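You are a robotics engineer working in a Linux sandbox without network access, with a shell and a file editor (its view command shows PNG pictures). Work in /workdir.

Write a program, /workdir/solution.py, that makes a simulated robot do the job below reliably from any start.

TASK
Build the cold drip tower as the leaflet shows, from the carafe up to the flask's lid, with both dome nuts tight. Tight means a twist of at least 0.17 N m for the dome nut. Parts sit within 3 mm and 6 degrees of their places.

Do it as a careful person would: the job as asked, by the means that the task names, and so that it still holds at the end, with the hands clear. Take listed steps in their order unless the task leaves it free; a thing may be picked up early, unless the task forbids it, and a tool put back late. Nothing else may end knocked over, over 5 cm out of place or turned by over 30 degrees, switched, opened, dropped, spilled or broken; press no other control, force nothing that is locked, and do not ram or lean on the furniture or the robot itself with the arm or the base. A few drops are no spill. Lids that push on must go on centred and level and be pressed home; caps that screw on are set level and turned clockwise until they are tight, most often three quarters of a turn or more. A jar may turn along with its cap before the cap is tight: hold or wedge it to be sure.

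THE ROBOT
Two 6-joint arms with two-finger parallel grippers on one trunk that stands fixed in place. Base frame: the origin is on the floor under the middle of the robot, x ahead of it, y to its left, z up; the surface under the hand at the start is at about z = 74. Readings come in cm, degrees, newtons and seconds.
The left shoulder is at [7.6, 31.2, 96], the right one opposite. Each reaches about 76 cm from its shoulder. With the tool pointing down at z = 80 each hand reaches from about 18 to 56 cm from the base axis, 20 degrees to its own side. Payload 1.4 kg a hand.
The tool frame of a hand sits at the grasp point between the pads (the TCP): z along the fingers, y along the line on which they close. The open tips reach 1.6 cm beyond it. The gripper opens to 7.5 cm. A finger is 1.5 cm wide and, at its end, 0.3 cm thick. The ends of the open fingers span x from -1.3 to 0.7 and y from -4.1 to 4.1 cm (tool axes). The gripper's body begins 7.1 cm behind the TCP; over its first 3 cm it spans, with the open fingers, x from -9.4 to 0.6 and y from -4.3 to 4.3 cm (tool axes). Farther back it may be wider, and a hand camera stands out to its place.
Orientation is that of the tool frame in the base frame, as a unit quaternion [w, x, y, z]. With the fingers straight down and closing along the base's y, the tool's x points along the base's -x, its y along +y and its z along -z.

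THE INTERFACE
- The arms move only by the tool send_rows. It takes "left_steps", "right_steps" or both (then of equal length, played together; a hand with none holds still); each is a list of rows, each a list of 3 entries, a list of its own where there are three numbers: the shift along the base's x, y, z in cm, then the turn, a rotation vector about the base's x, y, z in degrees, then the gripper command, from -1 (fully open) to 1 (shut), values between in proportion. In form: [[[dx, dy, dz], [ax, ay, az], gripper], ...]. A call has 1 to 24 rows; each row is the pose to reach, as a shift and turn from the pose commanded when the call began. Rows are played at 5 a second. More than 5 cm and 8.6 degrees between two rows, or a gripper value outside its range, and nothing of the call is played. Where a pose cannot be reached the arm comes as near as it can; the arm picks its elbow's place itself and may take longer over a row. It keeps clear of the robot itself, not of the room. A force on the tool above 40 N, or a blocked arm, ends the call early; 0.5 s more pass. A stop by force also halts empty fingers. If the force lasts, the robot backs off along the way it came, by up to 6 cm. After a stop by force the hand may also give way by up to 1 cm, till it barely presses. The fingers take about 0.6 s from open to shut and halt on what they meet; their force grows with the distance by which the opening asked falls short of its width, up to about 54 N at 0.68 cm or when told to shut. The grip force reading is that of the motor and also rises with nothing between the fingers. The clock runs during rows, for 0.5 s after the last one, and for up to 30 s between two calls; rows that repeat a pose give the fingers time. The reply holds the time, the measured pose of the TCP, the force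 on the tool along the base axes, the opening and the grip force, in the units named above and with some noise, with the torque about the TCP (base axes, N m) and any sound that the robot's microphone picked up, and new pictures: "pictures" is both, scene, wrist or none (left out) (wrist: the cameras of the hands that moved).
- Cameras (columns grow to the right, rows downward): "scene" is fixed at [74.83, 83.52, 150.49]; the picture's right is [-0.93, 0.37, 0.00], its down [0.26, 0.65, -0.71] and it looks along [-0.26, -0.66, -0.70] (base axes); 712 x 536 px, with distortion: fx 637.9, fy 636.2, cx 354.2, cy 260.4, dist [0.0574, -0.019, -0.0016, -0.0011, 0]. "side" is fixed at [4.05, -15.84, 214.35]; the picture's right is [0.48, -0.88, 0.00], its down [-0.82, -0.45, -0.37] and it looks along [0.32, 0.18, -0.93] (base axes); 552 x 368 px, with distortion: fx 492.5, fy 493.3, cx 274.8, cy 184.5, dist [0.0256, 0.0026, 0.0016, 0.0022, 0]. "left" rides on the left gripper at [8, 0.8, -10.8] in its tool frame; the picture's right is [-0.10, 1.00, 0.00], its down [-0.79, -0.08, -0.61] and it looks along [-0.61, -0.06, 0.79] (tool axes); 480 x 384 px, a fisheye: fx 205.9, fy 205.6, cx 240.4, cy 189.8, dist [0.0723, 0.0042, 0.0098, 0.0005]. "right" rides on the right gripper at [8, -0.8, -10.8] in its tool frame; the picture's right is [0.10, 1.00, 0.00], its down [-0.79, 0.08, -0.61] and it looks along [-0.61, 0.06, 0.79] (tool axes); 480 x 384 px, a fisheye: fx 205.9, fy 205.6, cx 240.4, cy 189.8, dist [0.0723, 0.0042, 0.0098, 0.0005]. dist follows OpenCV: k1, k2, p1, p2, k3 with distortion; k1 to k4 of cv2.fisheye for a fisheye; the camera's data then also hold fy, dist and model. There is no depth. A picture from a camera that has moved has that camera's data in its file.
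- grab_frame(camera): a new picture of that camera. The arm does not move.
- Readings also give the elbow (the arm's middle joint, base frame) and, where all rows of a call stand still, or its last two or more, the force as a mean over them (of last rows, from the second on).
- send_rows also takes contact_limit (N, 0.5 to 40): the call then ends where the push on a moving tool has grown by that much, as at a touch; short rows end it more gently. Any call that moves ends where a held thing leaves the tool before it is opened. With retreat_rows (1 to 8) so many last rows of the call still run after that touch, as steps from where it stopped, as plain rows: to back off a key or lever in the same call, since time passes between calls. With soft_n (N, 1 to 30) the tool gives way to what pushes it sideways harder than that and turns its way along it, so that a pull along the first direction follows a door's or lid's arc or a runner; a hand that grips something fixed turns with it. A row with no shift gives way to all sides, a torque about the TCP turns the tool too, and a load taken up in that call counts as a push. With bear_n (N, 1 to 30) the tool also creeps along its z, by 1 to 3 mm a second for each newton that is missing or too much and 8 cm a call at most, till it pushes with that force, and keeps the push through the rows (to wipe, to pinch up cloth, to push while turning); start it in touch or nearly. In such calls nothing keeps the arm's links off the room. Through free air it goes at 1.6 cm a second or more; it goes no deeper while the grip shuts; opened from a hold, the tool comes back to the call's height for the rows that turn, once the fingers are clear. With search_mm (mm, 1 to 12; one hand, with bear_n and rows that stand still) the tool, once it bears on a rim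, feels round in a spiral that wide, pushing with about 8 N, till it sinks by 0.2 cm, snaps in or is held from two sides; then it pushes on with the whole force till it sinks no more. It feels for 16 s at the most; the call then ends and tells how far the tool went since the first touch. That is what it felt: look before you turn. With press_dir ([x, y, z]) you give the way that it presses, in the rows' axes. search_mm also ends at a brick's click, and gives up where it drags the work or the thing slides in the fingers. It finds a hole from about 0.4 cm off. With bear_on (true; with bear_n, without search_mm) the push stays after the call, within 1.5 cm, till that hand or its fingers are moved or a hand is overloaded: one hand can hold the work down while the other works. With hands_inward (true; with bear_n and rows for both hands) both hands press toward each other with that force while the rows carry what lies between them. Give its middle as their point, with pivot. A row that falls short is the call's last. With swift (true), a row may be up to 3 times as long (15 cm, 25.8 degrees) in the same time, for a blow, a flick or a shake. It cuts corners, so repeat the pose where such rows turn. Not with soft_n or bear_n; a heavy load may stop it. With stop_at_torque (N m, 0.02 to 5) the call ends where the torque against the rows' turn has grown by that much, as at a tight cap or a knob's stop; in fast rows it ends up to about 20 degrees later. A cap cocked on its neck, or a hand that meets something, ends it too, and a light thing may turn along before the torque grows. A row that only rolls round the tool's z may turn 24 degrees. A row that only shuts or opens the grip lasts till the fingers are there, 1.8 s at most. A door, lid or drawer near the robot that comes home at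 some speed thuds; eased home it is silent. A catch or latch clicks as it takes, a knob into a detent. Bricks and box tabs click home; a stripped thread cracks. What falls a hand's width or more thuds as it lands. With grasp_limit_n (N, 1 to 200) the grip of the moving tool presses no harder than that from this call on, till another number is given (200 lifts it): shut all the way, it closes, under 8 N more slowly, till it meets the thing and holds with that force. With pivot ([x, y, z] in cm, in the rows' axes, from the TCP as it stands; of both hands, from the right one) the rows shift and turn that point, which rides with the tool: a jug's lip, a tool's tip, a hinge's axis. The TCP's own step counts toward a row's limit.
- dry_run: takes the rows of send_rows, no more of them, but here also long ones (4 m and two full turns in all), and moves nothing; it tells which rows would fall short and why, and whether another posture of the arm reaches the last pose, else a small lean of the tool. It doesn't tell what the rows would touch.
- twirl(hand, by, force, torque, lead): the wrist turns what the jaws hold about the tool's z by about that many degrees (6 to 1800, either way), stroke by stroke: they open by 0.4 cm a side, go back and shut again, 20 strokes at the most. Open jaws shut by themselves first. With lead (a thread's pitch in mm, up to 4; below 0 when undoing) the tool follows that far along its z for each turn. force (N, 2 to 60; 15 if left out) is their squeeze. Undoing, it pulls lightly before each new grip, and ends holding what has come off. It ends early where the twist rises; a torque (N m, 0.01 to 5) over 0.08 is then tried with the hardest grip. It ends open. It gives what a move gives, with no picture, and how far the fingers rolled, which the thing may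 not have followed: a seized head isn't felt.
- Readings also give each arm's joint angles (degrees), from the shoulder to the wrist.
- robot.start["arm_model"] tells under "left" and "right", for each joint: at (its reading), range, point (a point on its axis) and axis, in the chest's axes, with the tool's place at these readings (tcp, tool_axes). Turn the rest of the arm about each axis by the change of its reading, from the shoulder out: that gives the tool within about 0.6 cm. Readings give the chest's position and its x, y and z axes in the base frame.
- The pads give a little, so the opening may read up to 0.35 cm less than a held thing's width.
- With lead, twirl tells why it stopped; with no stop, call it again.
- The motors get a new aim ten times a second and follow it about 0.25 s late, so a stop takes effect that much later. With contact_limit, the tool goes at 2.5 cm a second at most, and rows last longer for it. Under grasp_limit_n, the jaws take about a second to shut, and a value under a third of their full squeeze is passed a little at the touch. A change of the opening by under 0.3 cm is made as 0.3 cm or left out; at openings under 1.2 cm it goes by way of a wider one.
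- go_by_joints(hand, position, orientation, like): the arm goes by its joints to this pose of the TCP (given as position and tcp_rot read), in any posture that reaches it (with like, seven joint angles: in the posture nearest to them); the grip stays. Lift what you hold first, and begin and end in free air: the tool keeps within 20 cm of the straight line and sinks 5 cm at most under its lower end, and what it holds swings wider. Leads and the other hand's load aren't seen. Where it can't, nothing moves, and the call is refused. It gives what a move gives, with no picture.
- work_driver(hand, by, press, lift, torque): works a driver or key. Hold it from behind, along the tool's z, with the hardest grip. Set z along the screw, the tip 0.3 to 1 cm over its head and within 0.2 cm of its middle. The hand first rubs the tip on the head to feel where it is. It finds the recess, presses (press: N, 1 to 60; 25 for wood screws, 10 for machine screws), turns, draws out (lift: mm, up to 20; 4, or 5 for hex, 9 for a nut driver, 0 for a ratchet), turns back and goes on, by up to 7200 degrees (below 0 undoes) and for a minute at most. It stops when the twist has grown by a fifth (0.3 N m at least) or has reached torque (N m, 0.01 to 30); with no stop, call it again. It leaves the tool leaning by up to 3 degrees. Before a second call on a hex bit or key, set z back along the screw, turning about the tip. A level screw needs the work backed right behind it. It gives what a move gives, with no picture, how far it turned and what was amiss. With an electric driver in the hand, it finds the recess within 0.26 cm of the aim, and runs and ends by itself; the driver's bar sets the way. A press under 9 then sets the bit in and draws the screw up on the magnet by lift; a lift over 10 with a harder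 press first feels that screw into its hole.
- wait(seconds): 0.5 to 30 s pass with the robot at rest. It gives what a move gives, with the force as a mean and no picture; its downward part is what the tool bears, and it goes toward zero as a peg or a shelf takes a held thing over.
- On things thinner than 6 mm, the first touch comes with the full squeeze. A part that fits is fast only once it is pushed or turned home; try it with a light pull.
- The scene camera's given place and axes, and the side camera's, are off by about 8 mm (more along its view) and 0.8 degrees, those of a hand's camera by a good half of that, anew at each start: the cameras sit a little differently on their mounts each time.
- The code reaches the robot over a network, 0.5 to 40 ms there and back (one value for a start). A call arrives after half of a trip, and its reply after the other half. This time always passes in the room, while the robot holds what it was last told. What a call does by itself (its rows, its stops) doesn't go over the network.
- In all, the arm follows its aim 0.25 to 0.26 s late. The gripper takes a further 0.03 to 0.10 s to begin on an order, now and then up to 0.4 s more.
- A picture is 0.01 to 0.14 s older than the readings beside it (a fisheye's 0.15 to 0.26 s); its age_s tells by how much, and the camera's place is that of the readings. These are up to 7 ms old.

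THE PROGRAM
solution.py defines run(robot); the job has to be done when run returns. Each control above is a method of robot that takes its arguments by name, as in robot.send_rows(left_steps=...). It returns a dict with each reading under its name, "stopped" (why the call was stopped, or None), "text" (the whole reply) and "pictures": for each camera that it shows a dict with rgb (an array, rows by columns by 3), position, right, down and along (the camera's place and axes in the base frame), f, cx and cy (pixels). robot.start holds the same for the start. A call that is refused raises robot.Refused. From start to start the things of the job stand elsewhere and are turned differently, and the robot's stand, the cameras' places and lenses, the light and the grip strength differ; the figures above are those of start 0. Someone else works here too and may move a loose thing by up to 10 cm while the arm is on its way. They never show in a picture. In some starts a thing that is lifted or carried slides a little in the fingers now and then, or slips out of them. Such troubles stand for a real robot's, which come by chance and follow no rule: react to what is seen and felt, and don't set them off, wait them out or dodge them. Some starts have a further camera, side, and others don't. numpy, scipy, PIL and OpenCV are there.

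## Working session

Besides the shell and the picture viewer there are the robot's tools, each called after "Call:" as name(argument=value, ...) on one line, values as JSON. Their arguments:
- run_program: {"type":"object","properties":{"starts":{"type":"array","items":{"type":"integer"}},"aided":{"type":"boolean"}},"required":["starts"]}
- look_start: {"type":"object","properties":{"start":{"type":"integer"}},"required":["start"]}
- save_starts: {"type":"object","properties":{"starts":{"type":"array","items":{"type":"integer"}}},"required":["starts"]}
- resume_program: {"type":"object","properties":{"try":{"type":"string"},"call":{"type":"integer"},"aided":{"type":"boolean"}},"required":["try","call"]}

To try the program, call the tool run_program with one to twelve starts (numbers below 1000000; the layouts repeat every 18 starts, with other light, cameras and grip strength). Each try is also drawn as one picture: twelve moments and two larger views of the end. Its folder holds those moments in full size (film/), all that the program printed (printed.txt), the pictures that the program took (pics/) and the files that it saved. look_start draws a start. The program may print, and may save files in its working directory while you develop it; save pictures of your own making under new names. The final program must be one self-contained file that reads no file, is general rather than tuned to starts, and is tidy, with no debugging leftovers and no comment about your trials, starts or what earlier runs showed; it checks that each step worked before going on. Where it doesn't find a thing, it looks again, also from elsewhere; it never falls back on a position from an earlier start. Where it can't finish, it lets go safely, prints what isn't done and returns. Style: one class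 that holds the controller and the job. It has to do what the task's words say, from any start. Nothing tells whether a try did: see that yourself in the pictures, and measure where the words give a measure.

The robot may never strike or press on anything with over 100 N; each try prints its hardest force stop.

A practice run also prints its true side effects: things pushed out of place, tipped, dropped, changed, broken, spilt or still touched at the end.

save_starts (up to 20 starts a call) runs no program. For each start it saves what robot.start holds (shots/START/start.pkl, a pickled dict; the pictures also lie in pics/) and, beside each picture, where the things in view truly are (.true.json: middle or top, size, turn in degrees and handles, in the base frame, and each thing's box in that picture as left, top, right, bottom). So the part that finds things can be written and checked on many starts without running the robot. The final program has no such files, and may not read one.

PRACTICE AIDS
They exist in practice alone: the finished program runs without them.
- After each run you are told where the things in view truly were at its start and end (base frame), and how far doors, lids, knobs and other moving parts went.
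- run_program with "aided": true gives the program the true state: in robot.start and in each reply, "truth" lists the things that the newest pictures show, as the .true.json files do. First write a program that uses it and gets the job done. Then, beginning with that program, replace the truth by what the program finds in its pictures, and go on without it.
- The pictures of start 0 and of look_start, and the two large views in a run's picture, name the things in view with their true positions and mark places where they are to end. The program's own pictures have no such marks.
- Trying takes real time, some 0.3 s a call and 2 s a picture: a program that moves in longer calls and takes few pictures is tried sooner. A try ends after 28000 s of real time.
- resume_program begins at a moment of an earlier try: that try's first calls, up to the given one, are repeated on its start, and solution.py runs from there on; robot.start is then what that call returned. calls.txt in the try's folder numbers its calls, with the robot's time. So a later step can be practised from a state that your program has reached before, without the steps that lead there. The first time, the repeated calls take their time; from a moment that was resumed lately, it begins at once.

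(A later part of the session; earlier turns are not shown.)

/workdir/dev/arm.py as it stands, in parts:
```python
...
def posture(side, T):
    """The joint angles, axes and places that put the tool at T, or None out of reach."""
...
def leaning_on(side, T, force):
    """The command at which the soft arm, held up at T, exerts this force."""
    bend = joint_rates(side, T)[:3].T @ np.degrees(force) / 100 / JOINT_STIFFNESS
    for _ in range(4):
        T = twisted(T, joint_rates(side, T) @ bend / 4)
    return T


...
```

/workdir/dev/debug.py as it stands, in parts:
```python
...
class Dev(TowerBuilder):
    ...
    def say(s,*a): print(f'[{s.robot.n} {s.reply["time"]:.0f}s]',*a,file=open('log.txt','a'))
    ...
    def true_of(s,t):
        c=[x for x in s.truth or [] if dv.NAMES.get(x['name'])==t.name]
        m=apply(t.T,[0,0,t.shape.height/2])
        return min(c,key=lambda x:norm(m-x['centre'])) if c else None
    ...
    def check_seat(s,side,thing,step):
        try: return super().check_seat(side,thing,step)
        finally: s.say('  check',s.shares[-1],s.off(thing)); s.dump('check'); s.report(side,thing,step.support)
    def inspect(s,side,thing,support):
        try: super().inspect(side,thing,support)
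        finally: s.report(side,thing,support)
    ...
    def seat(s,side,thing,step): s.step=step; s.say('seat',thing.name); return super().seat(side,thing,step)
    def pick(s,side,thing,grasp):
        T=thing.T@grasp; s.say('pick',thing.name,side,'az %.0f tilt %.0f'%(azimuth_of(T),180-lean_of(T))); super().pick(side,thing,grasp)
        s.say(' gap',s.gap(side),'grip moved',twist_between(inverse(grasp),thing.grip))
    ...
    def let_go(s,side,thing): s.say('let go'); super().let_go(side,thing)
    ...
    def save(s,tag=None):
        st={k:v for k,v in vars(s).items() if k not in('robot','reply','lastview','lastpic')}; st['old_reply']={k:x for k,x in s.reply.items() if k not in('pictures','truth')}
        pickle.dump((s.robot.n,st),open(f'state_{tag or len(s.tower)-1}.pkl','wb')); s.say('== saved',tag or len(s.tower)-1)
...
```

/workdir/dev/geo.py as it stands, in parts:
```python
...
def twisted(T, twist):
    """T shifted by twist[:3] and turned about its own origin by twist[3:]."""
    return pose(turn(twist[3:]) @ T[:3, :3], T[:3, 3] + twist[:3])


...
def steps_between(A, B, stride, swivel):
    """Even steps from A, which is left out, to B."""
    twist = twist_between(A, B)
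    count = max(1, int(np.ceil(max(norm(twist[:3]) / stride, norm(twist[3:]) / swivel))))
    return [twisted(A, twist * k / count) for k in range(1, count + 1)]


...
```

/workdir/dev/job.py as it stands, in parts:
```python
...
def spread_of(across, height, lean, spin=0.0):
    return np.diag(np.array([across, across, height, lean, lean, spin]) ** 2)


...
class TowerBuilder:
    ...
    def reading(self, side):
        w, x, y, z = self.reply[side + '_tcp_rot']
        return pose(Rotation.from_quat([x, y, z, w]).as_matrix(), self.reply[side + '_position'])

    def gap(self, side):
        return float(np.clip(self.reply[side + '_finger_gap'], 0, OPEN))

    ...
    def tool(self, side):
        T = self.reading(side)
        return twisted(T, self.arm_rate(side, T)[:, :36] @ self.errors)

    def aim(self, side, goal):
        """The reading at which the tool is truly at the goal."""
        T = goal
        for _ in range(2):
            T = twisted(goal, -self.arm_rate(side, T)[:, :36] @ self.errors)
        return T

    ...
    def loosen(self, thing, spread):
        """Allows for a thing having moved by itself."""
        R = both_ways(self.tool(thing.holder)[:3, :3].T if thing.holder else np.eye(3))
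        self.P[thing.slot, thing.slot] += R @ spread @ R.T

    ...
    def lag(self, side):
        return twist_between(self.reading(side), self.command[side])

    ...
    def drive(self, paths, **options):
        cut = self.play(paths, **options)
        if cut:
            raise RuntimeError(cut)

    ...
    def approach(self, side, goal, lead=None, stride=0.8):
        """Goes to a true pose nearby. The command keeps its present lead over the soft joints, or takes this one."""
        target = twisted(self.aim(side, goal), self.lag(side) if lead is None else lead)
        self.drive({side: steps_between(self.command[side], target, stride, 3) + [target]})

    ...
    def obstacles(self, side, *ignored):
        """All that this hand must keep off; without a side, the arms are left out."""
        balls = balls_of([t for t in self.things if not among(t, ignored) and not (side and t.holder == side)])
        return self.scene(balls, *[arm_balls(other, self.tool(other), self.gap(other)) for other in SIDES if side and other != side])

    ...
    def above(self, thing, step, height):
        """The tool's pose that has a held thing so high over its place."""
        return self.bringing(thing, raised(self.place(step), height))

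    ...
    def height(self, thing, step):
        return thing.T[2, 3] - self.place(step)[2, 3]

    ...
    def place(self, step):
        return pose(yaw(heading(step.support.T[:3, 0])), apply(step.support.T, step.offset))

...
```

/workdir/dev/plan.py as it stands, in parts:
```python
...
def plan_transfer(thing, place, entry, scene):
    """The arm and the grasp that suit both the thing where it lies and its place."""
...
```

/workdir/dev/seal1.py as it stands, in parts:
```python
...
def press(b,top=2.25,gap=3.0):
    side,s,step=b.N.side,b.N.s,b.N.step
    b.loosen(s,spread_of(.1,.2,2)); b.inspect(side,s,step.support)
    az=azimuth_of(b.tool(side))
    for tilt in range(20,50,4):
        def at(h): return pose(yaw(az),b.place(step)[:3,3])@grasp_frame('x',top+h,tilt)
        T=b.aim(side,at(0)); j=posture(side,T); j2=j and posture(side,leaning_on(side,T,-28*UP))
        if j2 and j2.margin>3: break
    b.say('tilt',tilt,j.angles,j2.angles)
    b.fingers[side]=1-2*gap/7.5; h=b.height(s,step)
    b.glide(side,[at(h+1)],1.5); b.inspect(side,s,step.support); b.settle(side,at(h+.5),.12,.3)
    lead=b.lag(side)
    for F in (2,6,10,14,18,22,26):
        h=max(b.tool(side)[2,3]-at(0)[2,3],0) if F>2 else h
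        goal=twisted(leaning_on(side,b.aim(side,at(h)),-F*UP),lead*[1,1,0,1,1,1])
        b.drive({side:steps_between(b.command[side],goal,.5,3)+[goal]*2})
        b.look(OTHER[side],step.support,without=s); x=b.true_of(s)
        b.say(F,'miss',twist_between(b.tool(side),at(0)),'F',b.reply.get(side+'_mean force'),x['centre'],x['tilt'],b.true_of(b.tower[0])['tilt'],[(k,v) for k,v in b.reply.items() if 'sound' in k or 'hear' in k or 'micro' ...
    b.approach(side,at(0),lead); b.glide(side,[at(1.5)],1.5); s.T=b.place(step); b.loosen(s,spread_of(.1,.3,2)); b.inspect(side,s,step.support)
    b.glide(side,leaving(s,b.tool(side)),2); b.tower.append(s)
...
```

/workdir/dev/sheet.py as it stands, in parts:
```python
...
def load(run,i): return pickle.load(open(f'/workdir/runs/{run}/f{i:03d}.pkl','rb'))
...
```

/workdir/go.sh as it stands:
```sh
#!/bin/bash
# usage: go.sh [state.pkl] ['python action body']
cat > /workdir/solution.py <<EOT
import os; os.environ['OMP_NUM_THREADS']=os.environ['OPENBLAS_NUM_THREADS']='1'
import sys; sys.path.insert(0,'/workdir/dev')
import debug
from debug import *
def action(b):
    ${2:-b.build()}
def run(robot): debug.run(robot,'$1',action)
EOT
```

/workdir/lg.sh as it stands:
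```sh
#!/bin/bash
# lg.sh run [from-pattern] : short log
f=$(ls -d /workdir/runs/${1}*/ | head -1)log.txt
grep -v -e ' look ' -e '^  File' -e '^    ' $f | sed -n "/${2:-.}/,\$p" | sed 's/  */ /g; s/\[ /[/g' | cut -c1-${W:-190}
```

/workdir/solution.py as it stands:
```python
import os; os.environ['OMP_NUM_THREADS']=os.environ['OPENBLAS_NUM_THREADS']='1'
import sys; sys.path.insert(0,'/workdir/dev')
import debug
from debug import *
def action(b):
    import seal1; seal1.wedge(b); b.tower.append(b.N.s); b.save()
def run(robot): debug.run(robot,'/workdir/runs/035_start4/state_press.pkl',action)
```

View /workdir/v/leaf10.png

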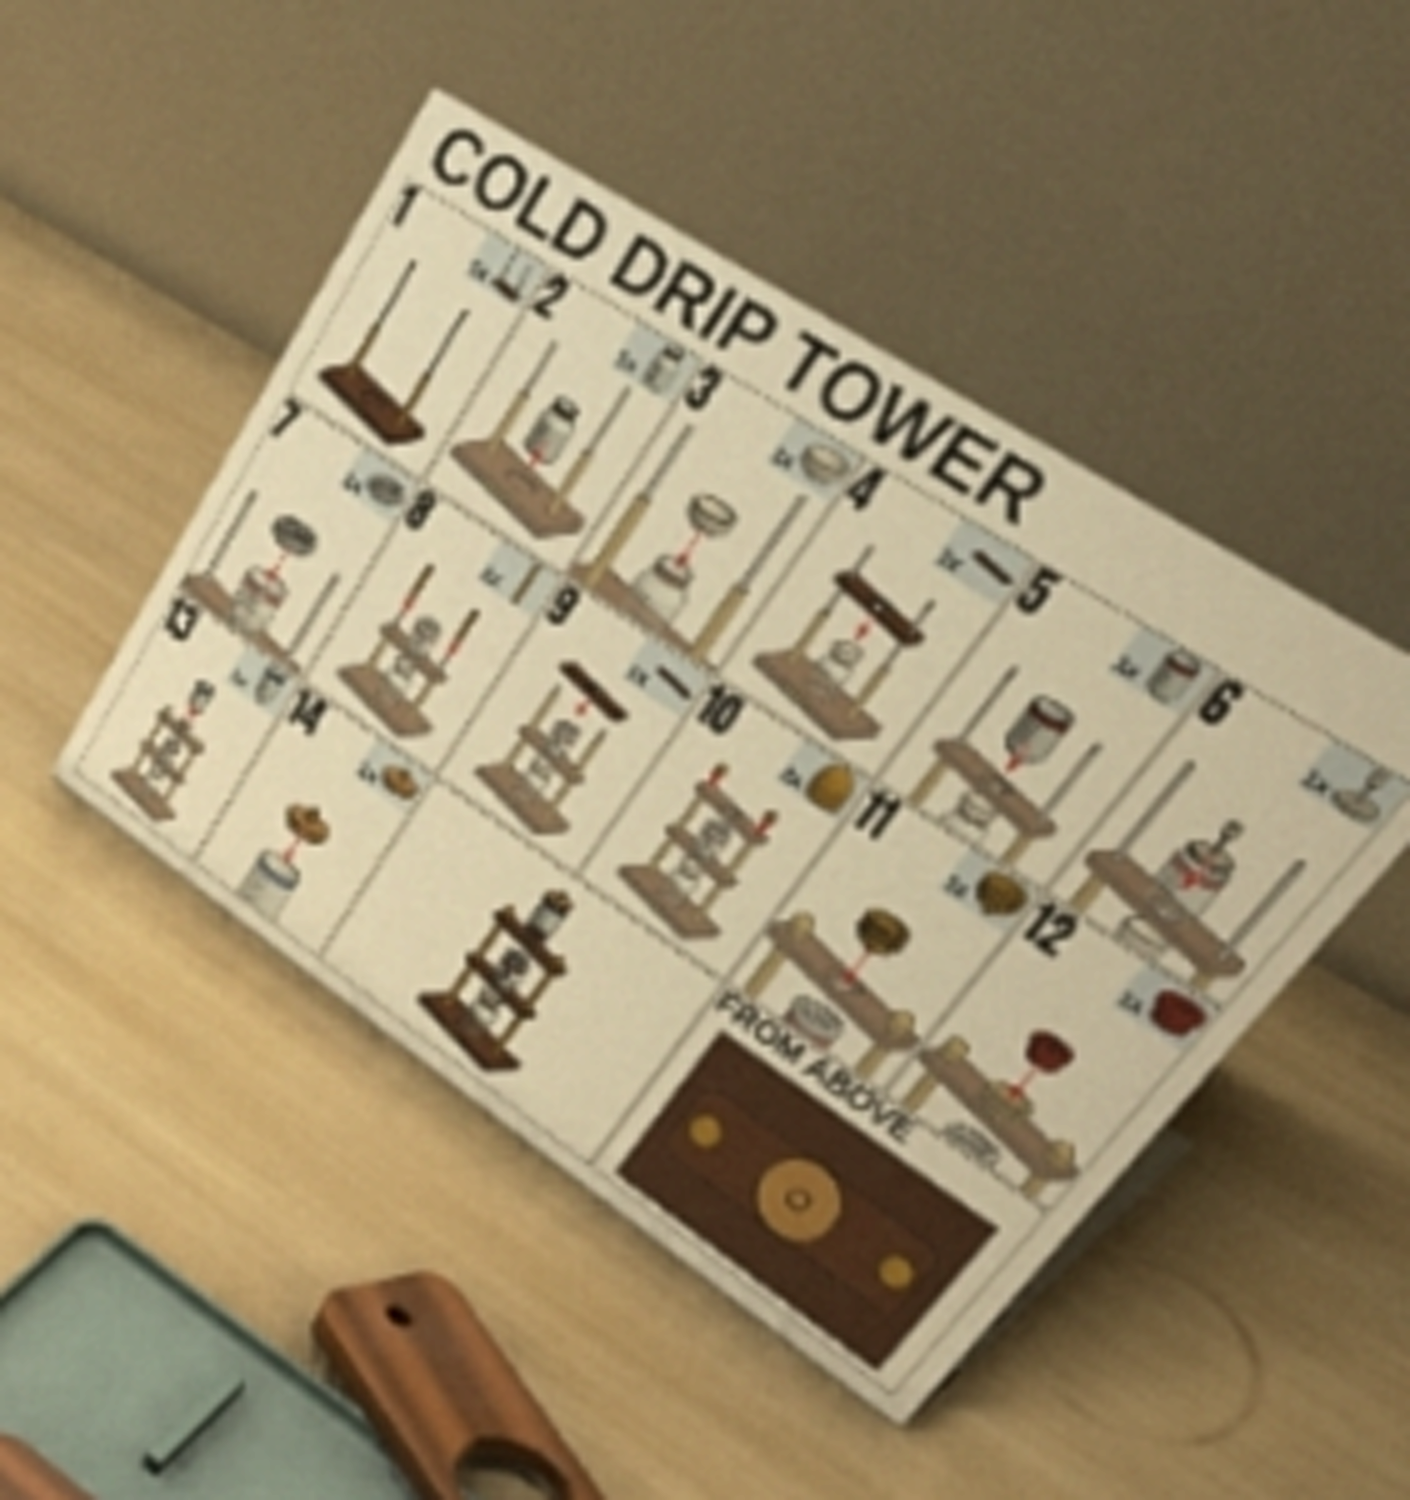

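```bash
cd /workdir; cat runs/036*/log.txt | tail -30; cat runs/037*/log.txt | tail -20; cat runs/036*/printed.txt | head -40; python3 -c "
import json
d=json.load(open('shots/4/pics/000_scene.true.json'))
print(d.keys())
for t in d['things']: print(t)
"
```

```text
[706 869s]   f308 look l shel:0.92/112 shel:0.96/89 base:0.91/74 spac:0.85/44 valv:0.79/35 seal:0.67/62 err[ 0.15 -0.51  0.1 ] lean 8.7/8
[707 869s]   f309 look r shel:0.92/76 shel:0.90/72 base:0.94/30 spac:0.92/43 valv:0.85/35 seal:0.92/51 err[ 0.21 -0.55  0.05] lean 8.6/8
[707 869s]    miss [-0.04  0.03 -0.57  4.75  7.16 -0.  ] true [-0.1   0.    2.95] F [3.8, -3.4, 3.3] lag [-0.07 -0.07  0.25] gap 3.04
[709 872s]   f310 look l shel:0.94/156 shel:0.89/57 base:0.85/25 spac:0.89/33 valv:0.72/37 seal:0.78/99 err[ 0.25 -0.57  0.05] lean 8.1/8
[710 872s]   f311 look r shel:0.96/77 shel:0.91/72 base:0.94/31 spac:0.93/43 valv:0.91/36 seal:0.84/51 err[ 0.24 -0.57  0.06] lean 8.0/8
[710 872s]    miss [-0.06  0.04 -0.57  4.6   6.53 -0.  ] true [-0.1   0.    2.95] F [-4.0, 2.6, -2.9] lag [-0.08 -0.04  0.07] gap 0.0
[713 875s]   f312 look r shel:0.92/77 shel:0.93/72 base:0.94/32 spac:0.93/43 valv:0.78/36 err[ 0.21 -0.62 -0.07] lean 0.3/0
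[713 875s] 3 miss [ 0.04 -0.07 -0.02  0.5   0.1  -0.13] F [-1.49, 1.0, 1.86] [43.0, 4.6, 102.3] 8 gap 0.0
[715 877s]   f313 look r shel:0.92/77 shel:0.91/72 base:0.93/32 spac:0.95/43 valv:0.83/36 err[ 0.21 -0.62 -0.07] lean 0.3/0
[715 877s] 8 miss [-0.02  0.01  0.28  0.3  -0.18 -0.04] F [-0.43, -0.27, 5.61] [43.0, 4.6, 102.2] 4 gap 0.0
[717 880s]   f314 look r shel:0.94/77 shel:0.90/72 base:0.96/34 spac:0.91/43 valv:0.77/35 err[ 0.21 -0.62 -0.07] lean 0.3/0
[717 880s] 14 miss [ 0.02  0.08  0.81 -0.07 -0.9   0.14] F [0.13, -0.24, 11.3] [43.1, 4.6, 102.0] 3 gap 0.0
[719 882s]   f315 look r shel:0.95/77 shel:0.89/72 base:0.93/33 spac:0.94/43 valv:0.78/36 err[ 0.21 -0.62 -0.07] lean 0.3/0
[719 882s] 20 miss [ 0.14  0.16  1.16 -0.14 -0.99  0.36] F [-0.07, -0.19, 18.23] [43.1, 4.6, 102.0] 2 gap 0.0
[721 884s]   f316 look r shel:0.95/77 shel:0.89/72 base:0.94/34 spac:0.95/43 valv:0.83/33 err[ 0.21 -0.62 -0.07] lean 0.3/0
[721 884s] 26 miss [ 0.15  0.16  1.42 -0.39 -1.4   0.43] F [-0.11, -0.17, 24.0] [43.1, 4.6, 102.0] 2 gap 0.0
[725 890s]   f317 look l shel:0.99/155 shel:0.91/54 base:0.73/20 spac:0.79/30 valv:0.73/36 seal:0.79/96 err[ 0.26 -0.65 -0.03] lean 2.5/2
[726 890s]   f318 look r shel:0.93/78 shel:0.93/72 base:0.94/33 spac:0.97/43 valv:0.81/33 seal:0.90/38 err[ 0.21 -0.61  0.02] lean 2.7/2
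[726 890s]    miss [ 0.06 -0.03 -0.24 -0.8  -2.54  0.  ] true [0.   0.   2.65] F [3.7, -3.1, 3.6] lag [-0.1  -0.17 -0.07] gap 0.0
[726 890s] {'name': 'flask seal', 'centre': [43.1, 4.6, 102.0], 'size': [4.4, 4.4, 2.3], 'yaw': 131.0, 'tilt': 2, 'foot_top_z': [100.7, 103.3]}
[726 890s] == saved 13
[681 844s]   f296 look r shel:0.94/79 shel:0.92/72 base:0.92/30 spac:0.99/43 valv:0.74/40 seal:0.80/45 err[ 0.22 -0.56 -0.02] lean 2.3/1
[681 844s]    miss [-0.04  0.07 -1.26  1.69  1.5  -0.  ] true [ 0.   -0.1   3.75] F [-1.9, 0.8, -1.9] lag [ 0.12 -0.21  0.  ] gap 5.82
[683 846s]   f297 look l shel:0.97/130 shel:0.95/64 base:0.94/38 spac:0.82/35 valv:0.69/54 seal:0.64/89 err[ 0.22 -0.55 -0.03] lean 2.3/1
[684 846s]   f298 look r shel:0.94/78 shel:0.92/72 base:0.93/31 spac:0.93/43 valv:0.73/41 seal:0.87/45 err[ 0.22 -0.55 -0.02] lean 2.2/1
[684 846s]    miss [-0.03  0.06 -1.27  1.8   1.28 -0.  ] true [ 0.   -0.1   3.75] F [-5.8, 4.0, -4.8] lag [-0.05 -0.31  0.15] gap 3.43
[687 850s]   f299 look r shel:0.91/79 shel:0.92/72 base:0.92/31 spac:0.93/43 valv:0.76/39 err[ 0.21 -0.62 -0.05] lean 0.4/0
[687 850s] 3 miss [ 0.22 -0.09  0.9  -0.79 -0.99  0.17] F [0.35, 0.24, 0.81] [42.9, 4.6, 102.9] 8 gap 0.44
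[689 852s]   f300 look r shel:0.89/79 shel:0.91/72 base:0.95/31 spac:0.99/43 valv:0.75/39 err[ 0.21 -0.62 -0.06] lean 0.4/0
[689 852s] 8 miss [ 0.28 -0.04  1.41 -0.75 -0.86  0.21] F [-1.16, 0.74, 5.12] [43.0, 4.6, 102.5] 9 gap 0.44
[691 855s]   f301 look r shel:0.92/79 shel:0.91/72 base:0.95/31 spac:0.95/43 valv:0.77/39 err[ 0.21 -0.62 -0.06] lean 0.3/0
[691 855s] 14 miss [ 0.39 -0.09  1.89 -1.18 -1.36  0.37] F [-0.84, 0.91, 11.33] [43.0, 4.6, 102.3] 8 gap 0.42
[693 857s]   f302 look r shel:0.92/78 shel:0.94/72 base:0.94/32 spac:0.91/43 valv:0.76/40 err[ 0.21 -0.62 -0.06] lean 0.3/0
[693 857s] 20 miss [ 0.41 -0.09  2.13 -1.19 -1.4   0.34] F [-1.17, 0.37, 17.69] [43.0, 4.6, 102.3] 8 gap 0.39
[695 860s]   f303 look r shel:0.91/78 shel:0.91/72 base:0.93/31 spac:0.91/43 valv:0.71/40 err[ 0.21 -0.62 -0.06] lean 0.3/0
[695 860s] 26 miss [ 0.58 -0.06  2.59 -1.73 -1.82  0.53] F [0.77, -0.83, 24.01] [43.0, 4.6, 102.2] 7 gap 0.39
[699 866s]   f304 look l shel:0.92/139 shel:0.91/66 base:0.91/37 spac:0.82/36 valv:0.73/36 seal:0.76/85 err[ 0.28 -0.63  0.04] lean 6.8/7
[700 866s]   f305 look r shel:0.93/77 shel:0.91/72 base:0.90/30 spac:0.88/43 valv:0.84/35 seal:0.90/41 err[ 0.24 -0.59  0.09] lean 6.8/7
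[700 866s]    miss [-0.03  0.04 -0.5   3.52  5.79 -0.  ] true [0.   0.1  2.85] F [-1.8, 2.2, -1.4] lag [-0.07 -0.05  0.01] gap 0.0
[700 866s] {'name': 'flask seal', 'centre': [43.0, 4.6, 102.2], 'size': [4.4, 4.4, 2.3], 'yaw': 131.0, 'tilt': 7, 'foot_top_z': [100.7, 103.7]}
[700 866s] == saved 13
parts 13 wall 66 cpu 3
dict_keys(['time_s', 'things'])
{'name': 'drip tower base', 'centre': [43.0, 4.6, 87.8], 'size': [22.0, 13.0, 27.6], 'yaw': 84.0, 'tilt': 0, 'foot_top_z': [74.0, 101.6], 'box': [260, 95, 382, 328]}
{'name': 'small carafe', 'centre': [46.5, 45.6, 78.7], 'size': [5.8, 5.8, 8.6], 'yaw': -89.0, 'tilt': 0, 'foot_top_z': [74.4, 83.0], 'box': [411, 446, 464, 517]}
{'name': 'drip collar', 'centre': [37.0, 45.5, 75.5], 'size': [5.0, 5.0, 2.2], 'yaw': -89.0, 'tilt': 0, 'foot_top_z': [74.4, 76.6], 'box': [478, 433, 520, 476]}
{'name': 'tower shelf', 'centre': [54.3, -20.3, 75.9], 'size': [19.0, 5.8, 1.2], 'yaw': 100.0, 'tilt': 9, 'foot_top_z': [74.7, 77.2], 'box': [164, 153, 242, 226]}
{'name': 'tower shelf', 'centre': [41.3, -23.1, 76.2], 'size': [19.0, 5.8, 1.2], 'yaw': -89.0, 'tilt': 0, 'foot_top_z': [75.6, 76.8], 'box': [231, 124, 294, 193]}
{'name': 'spacer tube', 'centre': [33.9, -13.3, 79.6], 'size': [1.6, 1.5, 10.5], 'yaw': -89.0, 'tilt': 0, 'foot_top_z': [74.4, 84.9], 'box': [316, 134, 327, 186]}
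{'name': 'spacer tube', 'centre': [34.3, -33.3, 79.6], 'size': [1.6, 1.5, 10.5], 'yaw': -89.0, 'tilt': 0, 'foot_top_z': [74.4, 84.9], 'box': [268, 77, 282, 128]}
{'name': 'grounds beaker', 'centre': [46.7, 37.1, 78.0], 'size': [5.6, 5.6, 7.2], 'yaw': -89.0, 'tilt': 0, 'foot_top_z': [74.4, 81.6], 'box': [378, 390, 425, 454]}
{'name': 'stem filter', 'centre': [37.2, 37.0, 76.7], 'size': [4.8, 4.8, 4.7], 'yaw': -89.0, 'tilt': 0, 'foot_top_z': [74.4, 79.1], 'box': [442, 386, 478, 423]}
{'name': 'spreader dish', 'centre': [37.3, 28.5, 75.2], 'size': [5.8, 5.8, 1.7], 'yaw': -89.0, 'tilt': 0, 'foot_top_z': [74.4, 76.1], 'box': [406, 337, 447, 376]}
{'name': 'drip valve', 'centre': [32.6, -23.3, 76.4], 'size': [5.0, 5.0, 4.0], 'yaw': -89.0, 'tilt': 0, 'foot_top_z': [74.4, 78.4], 'box': [292, 126, 318, 151]}
{'name': 'flask seal', 'centre': [27.6, 41.3, 75.5], 'size': [4.4, 4.4, 2.3], 'yaw': -89.0, 'tilt': 0, 'foot_top_z': [74.4, 76.7], 'box': [521, 382, 556, 416]}
{'name': 'water flask', 'centre': [46.8, 28.6, 79.1], 'size': [5.8, 5.8, 9.5], 'yaw': -89.0, 'tilt': 0, 'foot_top_z': [74.4, 83.9], 'box': [346, 331, 392, 396]}
{'name': 'flask lid', 'centre': [27.7, 32.3, 75.9], 'size': [5.9, 5.9, 3.1], 'yaw': -89.0, 'tilt': 0, 'foot_top_z': [74.4, 77.5], 'box': [476, 333, 519, 370]}
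{'name': 'dome nut', 'centre': [28.2, -15.9, 75.6], 'size': [2.4, 2.4, 2.4], 'yaw': 91.0, 'tilt': 0, 'foot_top_z': [74.4, 76.8], 'box': [337, 155, 350, 170]}
{'name': 'dome nut', 'centre': [28.6, -30.9, 75.6], 'size': [2.4, 2.4, 2.4], 'yaw': 91.0, 'tilt': 0, 'foot_top_z': [74.4, 76.8], 'box': [302, 113, 315, 127]}
```

```bash
cd /workdir && cat > dev/flask1.py <<'EOF'
from debug import *
def push_test(b,side,t,step,forces):
    lead=b.lag(side); T0=b.tool(side); h=b.height(t,step)
    for F in forces:
        goal=twisted(leaning_on(side,b.aim(side,b.above(t,step,h)),-F*UP),lead*[1,1,0,1,1,1])
        b.drive({side:steps_between(b.command[side],goal,.5,3)+[goal]*2})
        b.loosen(t,spread_of(.1,.3,1.5)); b.inspect(side,t,step.support); x=b.true_of(t); y=b.true_of(step.support)
        h=b.height(t,step)
        b.say(F,'h %.2f'%h,'F',b.reply.get(side+'_mean force'),x['centre'],x['tilt'],x['foot_top_z'],y and (y['centre'],y['tilt']),'gap',b.gap(side),[(k,v) for k,v in b.reply.items() if 'sound' in k or 'hear' in k or 'micro' in k])
    b.approach(side,b.above(t,step,h),lead)
def go(b,name,height,forces):
    step=Record(support=b.tower[-1],offset=np.array([0,0,height]),entry=HANDLING[name].entry); b.step=step
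    s=[t for t in b.things if t.name==name][0]
    plan=plan_transfer(s,b.place(step),step.entry,b.obstacles(None,s)); side=plan.side
    b.pick(side,s,plan.grasp)
    try: b.seat(side,s,step)
    except RuntimeError as e: b.say(repr(e))
    b.say('posture',posture(side,b.reading(side)).angles)
    push_test(b,side,s,step,forces)
    b.let_go(side,s); 
    try: b.check_seat(side,s,step)
    except RuntimeError as e: b.say(repr(e))
    b.say(b.true_of(s)); b.tower.append(s); b.save()
def both(b):
    HANDLING['flask'].short=1.2; HANDLING['flask'].squeeze=40; HANDLING['lid'].squeeze=50
    go(b,'flask',-0.5,(2,6,10,14,18))
    go(b,'lid',8.85,(2,6,10,14))
EOF
./go.sh /workdir/runs/036_start4/state_13.pkl 'import flask1; flask1.both(b)'; ls runs/036*/state*
```

```text
runs/036_start4/state_13.pkl
```

Call:
resume_program(try="036_start4", call=726, aided=true)

```text
start 4: the program ran to its end; ended at 988 s after 94 calls; force stops 0; side effects: none; picture: runs/038_start4/film.png
truly, at the start (base frame, cm): drip tower base middle [43.0, 4.6, 87.8], turned 84.0 degrees; small carafe middle [46.5, 45.6, 78.7], turned -89.0 degrees; drip collar middle [37.0, 45.5, 75.5], turned -89.0 degrees; tower shelf middle [54.3, -20.3, 75.9], turned 100.0 degrees; tower shelf middle [41.3, -23.1, 76.2], turned -89.0 degrees; spacer tube middle [33.9, -13.3, 79.6], turned -89.0 degrees; spacer tube middle [34.3, -33.3, 79.6], turned -89.0 degrees; grounds beaker middle [46.7, 37.1, 78.0], turned -89.0 degrees; stem filter middle [37.2, 37.0, 76.7], turned -89.0 degrees; spreader dish middle [37.3, 28.5, 75.2], turned -89.0 degrees; drip valve middle [32.6, -23.3, 76.4], turned -89.0 degrees; flask seal middle [27.6, 41.3, 75.5], turned -89.0 degrees; water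 flask middle [46.8, 28.6, 79.1], turned -89.0 degrees; flask lid middle [27.7, 32.3, 75.9], turned -89.0 degrees; dome nut middle [28.2, -15.9, 75.6], turned 91.0 degrees; dome nut middle [28.6, -30.9, 75.6], turned 91.0 degrees
truly, at the end (base frame, cm): drip tower base middle [43.1, 4.6, 87.8], turned 84.0 degrees; small carafe middle [43.1, 4.6, 79.9], turned -78.0 degrees; drip collar middle [43.2, 4.6, 84.4], turned -106.0 degrees; tower shelf middle [43.1, 4.6, 99.8], turned 84.0 degrees; tower shelf middle [43.0, 4.7, 88.1], turned -96.0 degrees; spacer tube middle [43.9, 12.3, 93.9], turned -64.0 degrees; spacer tube middle [42.3, -3.1, 93.9], turned -7.0 degrees; grounds beaker middle [42.9, 4.6, 91.1], turned -67.0 degrees; stem filter middle [42.8, 4.7, 91.4], turned -133.0 degrees; spreader dish middle [43.1, 4.6, 94.9], turned -89.0 degrees; drip valve middle [43.1, 4.5, 100.2], turned -96.0 degrees; flask seal middle [43.1, 4.6, 101.9], turned 132.0 degrees; water flask middle [43.1, 4.6, 105.9], turned -119.0 degrees; flask lid middle [43.2, 4.5, 111.5], turned 173.0 degrees; dome nut middle [43.9, 12.4, 101.6], turned 106.0 degrees; dome nut middle [42.3, -3.1, 101.6], turned 32.0 degrees
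parts 15 wall 240 cpu 12
```

```bash
cd /workdir && W=220 ./lg.sh 038
```

```text
[726 890s] pick flask left az -4 tilt 48
[736 904s] gap 5.72 grip moved [0.01 -0.03 -0.02 0.22 -0.58 -0.32]
[736 904s] seat flask
[740 912s] miss [1.29 -1.03 -4.89 -1.21 -0.26 0. ] true [-1.5 0.9 4.6] F [-2.5, 1.9, -2.9] lag [0.16 -0.23 0.74] gap 5.72
[743 914s] miss [0.39 -0.35 -3.96 -1.22 -0.6 0. ] true [-0.6 0.3 3.6] F [-0.3, -0.1, 0.0] lag [0.28 -0.26 0.4 ] gap 5.72
[746 915s] miss [0.1 0.06 -2.92 -0.53 -0.5 0. ] true [-0.3 -0.1 2.5] F [0.9, -1.3, 0.3] lag [0.29 -0.16 0.91] gap 5.72
[749 916s] miss [0.03 0.01 -3.21 -0.07 0.05 0. ] true [-0.2 0. 2.8] F [1.5, -2.3, 0.2] lag [0.28 -0.18 0.94] gap 5.72
[752 918s] miss [-0.25 0.07 -2.41 0.62 0.44 -0. ] true [0. 0. 2.] F [2.7, -3.0, 1.1] lag [0.12 -0.2 0.59] gap 5.72
[755 920s] miss [-0.27 0.15 -0.84 1.32 1.22 -0. ] true [0. 0. 0.5] F [-0.4, -1.2, 4.3] lag [0.22 -0.18 -0.2 ] gap 5.72
[756 922s] posture [-35.36 0.35 92.14 31.1 -0.89 0. ]
[759 924s] miss [-0.27 0.14 -0.86 1.44 1.12 -0. ] true [0. 0. 0.5] F [-0.4, 0.5, 2.3] lag [-0.25 0.15 -1.38] gap 5.72
[759 924s] 2 h 0.86 F [-0.61, 0.52, 1.61] [43.1, 4.6, 106.1] 1 [101.3, 110.9] ([43.1, 4.6, 102.0], 1) gap 5.72 []
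[762 926s] miss [-0.2 0.1 -0.75 0.94 1.03 -0. ] true [0. 0. 0.5] F [-0.1, -0.4, 8.1] lag [-1.26 0.95 -4.03] gap 5.72
[762 926s] 6 h 0.75 F [1.05, -0.48, 7.75] [43.1, 4.6, 106.0] 1 [101.2, 110.7] ([43.1, 4.6, 101.9], 0) gap 5.72 []
[765 929s] miss [-0.2 0.1 -0.72 0.73 0.64 -0. ] true [0. 0. 0.4] F [-2.1, 1.9, 7.4] lag [-2.54 1.85 -6.59] gap 5.72
[765 929s] 10 h 0.72 F [-0.66, 0.97, 9.66] [43.1, 4.6, 105.9] 0 [101.2, 110.7] ([43.1, 4.6, 101.9], 0) gap 5.72 []
[768 932s] miss [-0.21 0.09 -0.72 0.89 0.94 -0. ] true [-0.1 0. 0.4] F [-0.3, -0.2, 15.6] lag [-3.9 2.85 -9. ] gap 5.72
[768 932s] 14 h 0.72 F [0.67, 0.15, 16.12] [43.0, 4.6, 105.9] 1 [101.2, 110.7] ([43.1, 4.6, 101.9], 1) gap 5.72 []
[771 934s] miss [-0.34 0.12 -0.66 1.51 1.41 -0. ] true [0. 0. 0.4] F [-0.1, 0.4, 19.0] lag [-5.42 4.06 -10.62] gap 5.72
[771 934s] 18 h 0.66 F [-0.28, 0.8, 18.54] [43.1, 4.6, 105.9] 0 [101.2, 110.7] ([43.1, 4.6, 101.9], 0) gap 5.72 []
[772 939s] let go
[776 942s] check flas:0.89/65 err[0.43 -0.65 0.02] lean 0.4/0
[776 942s] miss [-0.19 0.09 -0.77 -0.04 0.44 0. ] true [-0.1 0. 0.4] F [1.9, -0.5, 1.3] lag [-0.27 -0.01 0.04] gap 7.23
[776 942s] {'name': 'water flask', 'centre': [43.0, 4.6, 105.9], 'size': [5.8, 5.8, 9.5], 'yaw': -119.0, 'tilt': 0, 'foot_top_z': [101.2, 110.7]}
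[776 942s] == saved 14
[776 942s] pick lid left az 64 tilt 43
[789 958s] gap 1.43 grip moved [-0.08 0.01 -0.09 -0.14 -0.61 0.29]
[789 958s] seat lid
[793 965s] miss [1.28 -0.68 -3.92 -0.79 -0.08 0. ] true [-1.3 0.5 12.7] F [-1.9, 0.8, -2.9] lag [-0.04 -0.15 -0.14] gap 1.43
[796 967s] miss [0.07 -0.14 -1.56 -1.03 -0.21 0. ] true [0. 0. 10.3] F [1.3, -1.1, 2.1] lag [0.01 -0.06 0.55] gap 1.43
[799 968s] miss [0. -0.07 -1.45 -0.3 0.13 0. ] true [0. -0.1 10.2] F [1.4, 0.1, 1.3] lag [0.07 -0.1 0.47] gap 1.43
[802 970s] miss [-0.08 0.02 -0.08 0.85 2.22 -0. ] true [0.1 -0.1 8.9] F [-3.2, 1.4, -2.7] lag [0. -0.09 0.29] gap 1.43
[803 972s] posture [-36.39 11.15 62.67 55.43 2.1 -2.21]
[806 974s] miss [0.05 -0.07 -0.04 -0.17 0.35 0. ] true [0. 0. 8.8] F [-0.9, 1.1, 0.4] lag [-0.21 0.09 -1.02] gap 1.43
[806 974s] 2 h 0.04 F [-1.38, 0.4, 0.08] [43.1, 4.5, 111.6] 1 [110.0, 113.2] ([43.1, 4.5, 106.0], 1) gap 1.43 []
[809 976s] miss [0.01 -0.05 -0.01 -0.52 -0.51 0. ] true [0. 0. 8.8] F [-0.1, 0.0, 7.4] lag [-1.02 0.72 -3.44] gap 1.43
[809 976s] 6 h 0.01 F [0.54, -0.63, 8.23] [43.1, 4.5, 111.6] 1 [109.9, 113.2] ([43.1, 4.5, 106.0], 1) gap 1.43 []
[812 979s] miss [0.07 -0.09 0.01 0.32 0.9 -0. ] true [0. 0. 8.8] F [-1.7, 0.8, 8.8] lag [-1.86 1.37 -5.8 ] gap 1.43
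[812 979s] 10 h -0.01 F [-1.05, 0.38, 9.79] [43.0, 4.6, 111.5] 0 [110.0, 113.1] ([43.0, 4.6, 105.9], 0) gap 1.43 []
[815 981s] miss [0.03 -0.07 0.02 0.44 1.17 -0. ] true [0. 0. 8.8] F [-2.0, 1.2, 13.9] lag [-2.99 2.16 -7.84] gap 1.43
[815 981s] 14 h -0.02 F [-2.15, 0.82, 13.18] [43.1, 4.6, 111.5] 0 [110.0, 113.1] ([43.1, 4.6, 105.9], 0) gap 1.43 []
[816 985s] let go
[820 988s] check lid:0.83/54 err[0.31 -0.49 0.12] lean 0.2/0
[820 988s] miss [-0.08 0. -0.09 -0.05 0.16 0. ] true [0.1 -0.1 8.8] F [1.0, -0.5, 2.7] lag [-0.13 -0.2 0.29] gap 2.94
[820 988s] {'name': 'flask lid', 'centre': [43.2, 4.5, 111.5], 'size': [5.9, 5.9, 3.1], 'yaw': 173.0, 'tilt': 0, 'foot_top_z': [110.0, 113.1]}
[820 988s] == saved 15
```

View /workdir/runs/038_start4/film.png

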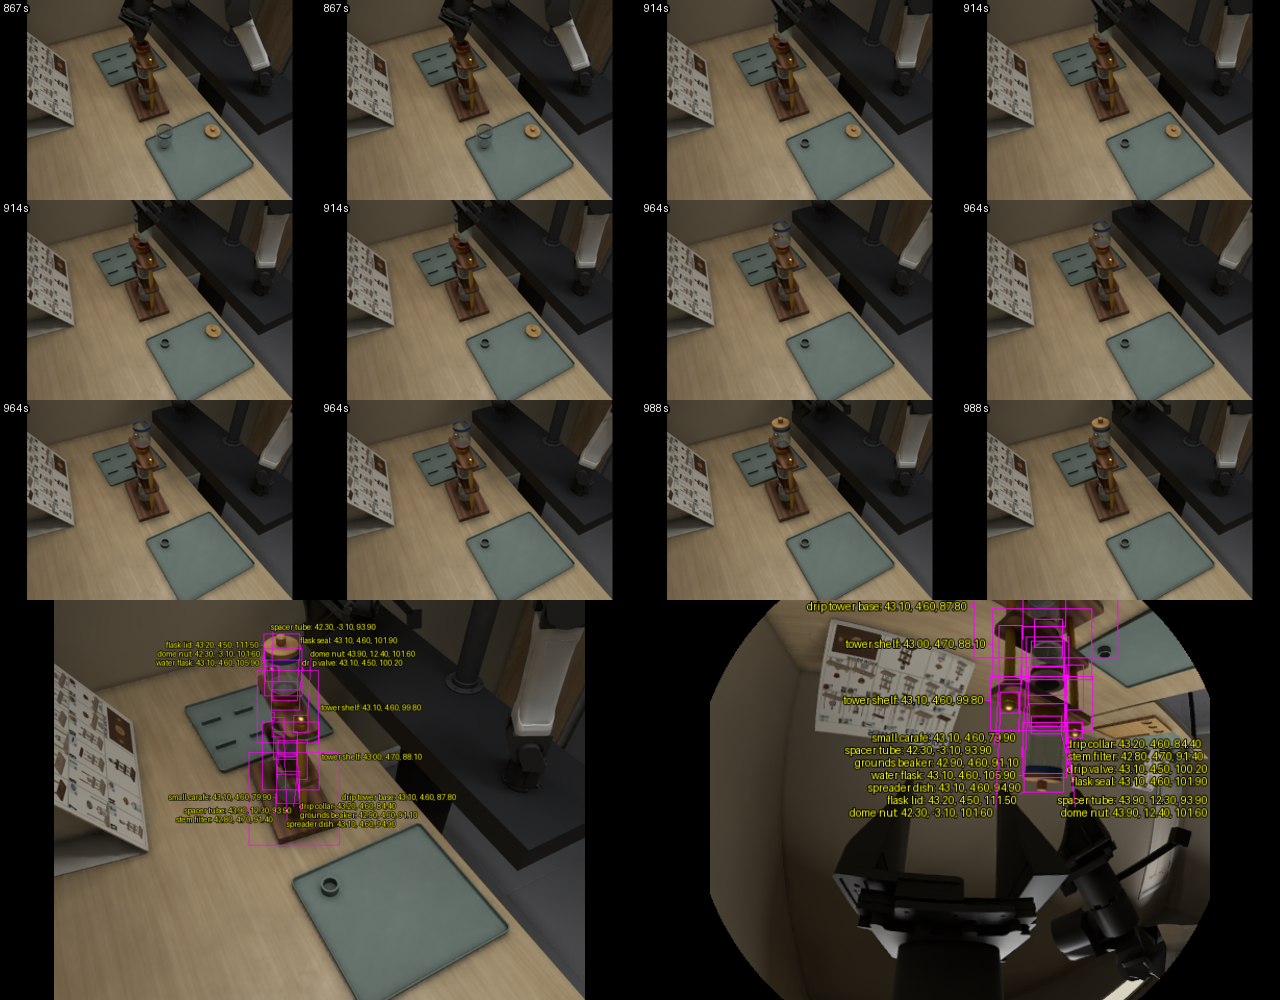

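```bash
cd /workdir/dev && grep -E ' look ' ../runs/038*/log.txt | cut -c1-150 | sed -n '1,6p;22,34p'; python3 show.py 038 seal 5 $(grep -E ' look ' ../runs/038*/log.txt | grep flas | awk '{print substr($3,2)}' | sed -n '24,27p')
```

```text
[729 897s]   f319 look l shel:0.88/26 base:0.96/78 spac:0.98/65 cara:0.87/13 flas:0.93/165 err[ 0.2  -0.54 -0.07] lean 0.2/0
[731 898s]   f320 look l shel:0.85/26 base:0.97/83 spac:1.00/36 cara:0.92/18 flas:0.93/135 err[ 0.18 -0.56 -0.07] lean 0.2/0
[736 904s]   f321 look l shel:0.94/28 base:0.98/85 spac:1.00/57 cara:0.99/20 flas:0.87/135 err[ 0.26 -0.62 -0.08] lean 1.0/2
[739 912s]   f322 look l shel:0.92/108 shel:0.98/21 base:- spac:- seal:0.89/75 flas:0.84/92 err[ 0.37 -0.54 -0.19] lean 1.3/2
[740 912s]   f323 look r shel:0.94/76 shel:0.87/72 base:0.90/34 spac:0.94/43 seal:0.91/38 flas:0.80/28 err[ 0.37 -0.54 -0.14] lean 1.2/2
[742 914s]   f324 look l shel:0.94/104 shel:0.98/20 base:- spac:- seal:0.80/81 flas:0.83/93 err[ 0.43 -0.64 -0.07] lean 1.4/2
[767 932s]   f340 look l shel:0.88/148 shel:0.71/32 base:- spac:- seal:0.63/57 flas:0.86/131 err[ 0.43 -0.62 -0.06] lean 1.1/1
[768 932s]   f341 look r shel:0.89/76 shel:0.93/72 base:0.95/34 spac:0.86/43 seal:0.67/20 flas:0.82/27 err[ 0.4  -0.58 -0.03] lean 1.3/1
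[770 934s]   f342 look l shel:0.45/137 shel:0.26/38 spac:0.34/13 base:- seal:0.34/28 flas:0.87/129 err[ 0.09 -0.69 -0.82] lean 0.4/0
[771 934s]   f343 look r shel:0.94/74 shel:0.90/72 base:0.96/34 spac:0.95/43 seal:- flas:0.62/25 err[ 0.4  -0.56 -0.1 ] lean 2.1/0
[775 942s]   f344 look l shel:0.94/121 shel:0.86/62 base:0.75/21 spac:0.91/49 seal:0.69/44 err[ 0.24 -0.57  0.12] lean 2.3/0
[776 942s]   f345 look r shel:0.90/76 shel:0.90/72 base:0.93/34 spac:0.89/43 seal:0.69/20 err[ 0.24 -0.57  0.12] lean 2.3/0
[780 950s]   f347 look l lid:0.85/156 err[ 0.14 -0.45  0.19] lean 1.2/0
[783 952s]   f348 look l lid:0.78/157 err[ 0.11 -0.48  0.18] lean 1.1/0
[789 958s]   f349 look l lid:0.91/109 err[ 0.03 -0.52  0.24] lean 2.0/1
[792 965s]   f350 look l shel:0.93/65 shel:- base:- spac:- flas:0.91/144 lid:0.87/109 err[ 0.5  -0.48  0.03] lean 0.9/1
[793 965s]   f351 look r shel:0.92/76 shel:0.89/72 base:0.93/33 spac:0.90/43 flas:0.91/65 lid:0.78/66 err[ 0.46 -0.44  0.05] lean 0.8/1
[795 967s]   f352 look l shel:0.98/71 shel:- base:- spac:- flas:0.94/116 lid:0.82/109 err[ 0.39 -0.5   0.09] lean 1.2/1
[796 967s]   f353 look r shel:0.95/77 shel:0.92/72 base:0.95/34 spac:0.97/43 flas:0.88/65 lid:0.72/55 err[ 0.36 -0.48  0.09] lean 1.0/1
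```

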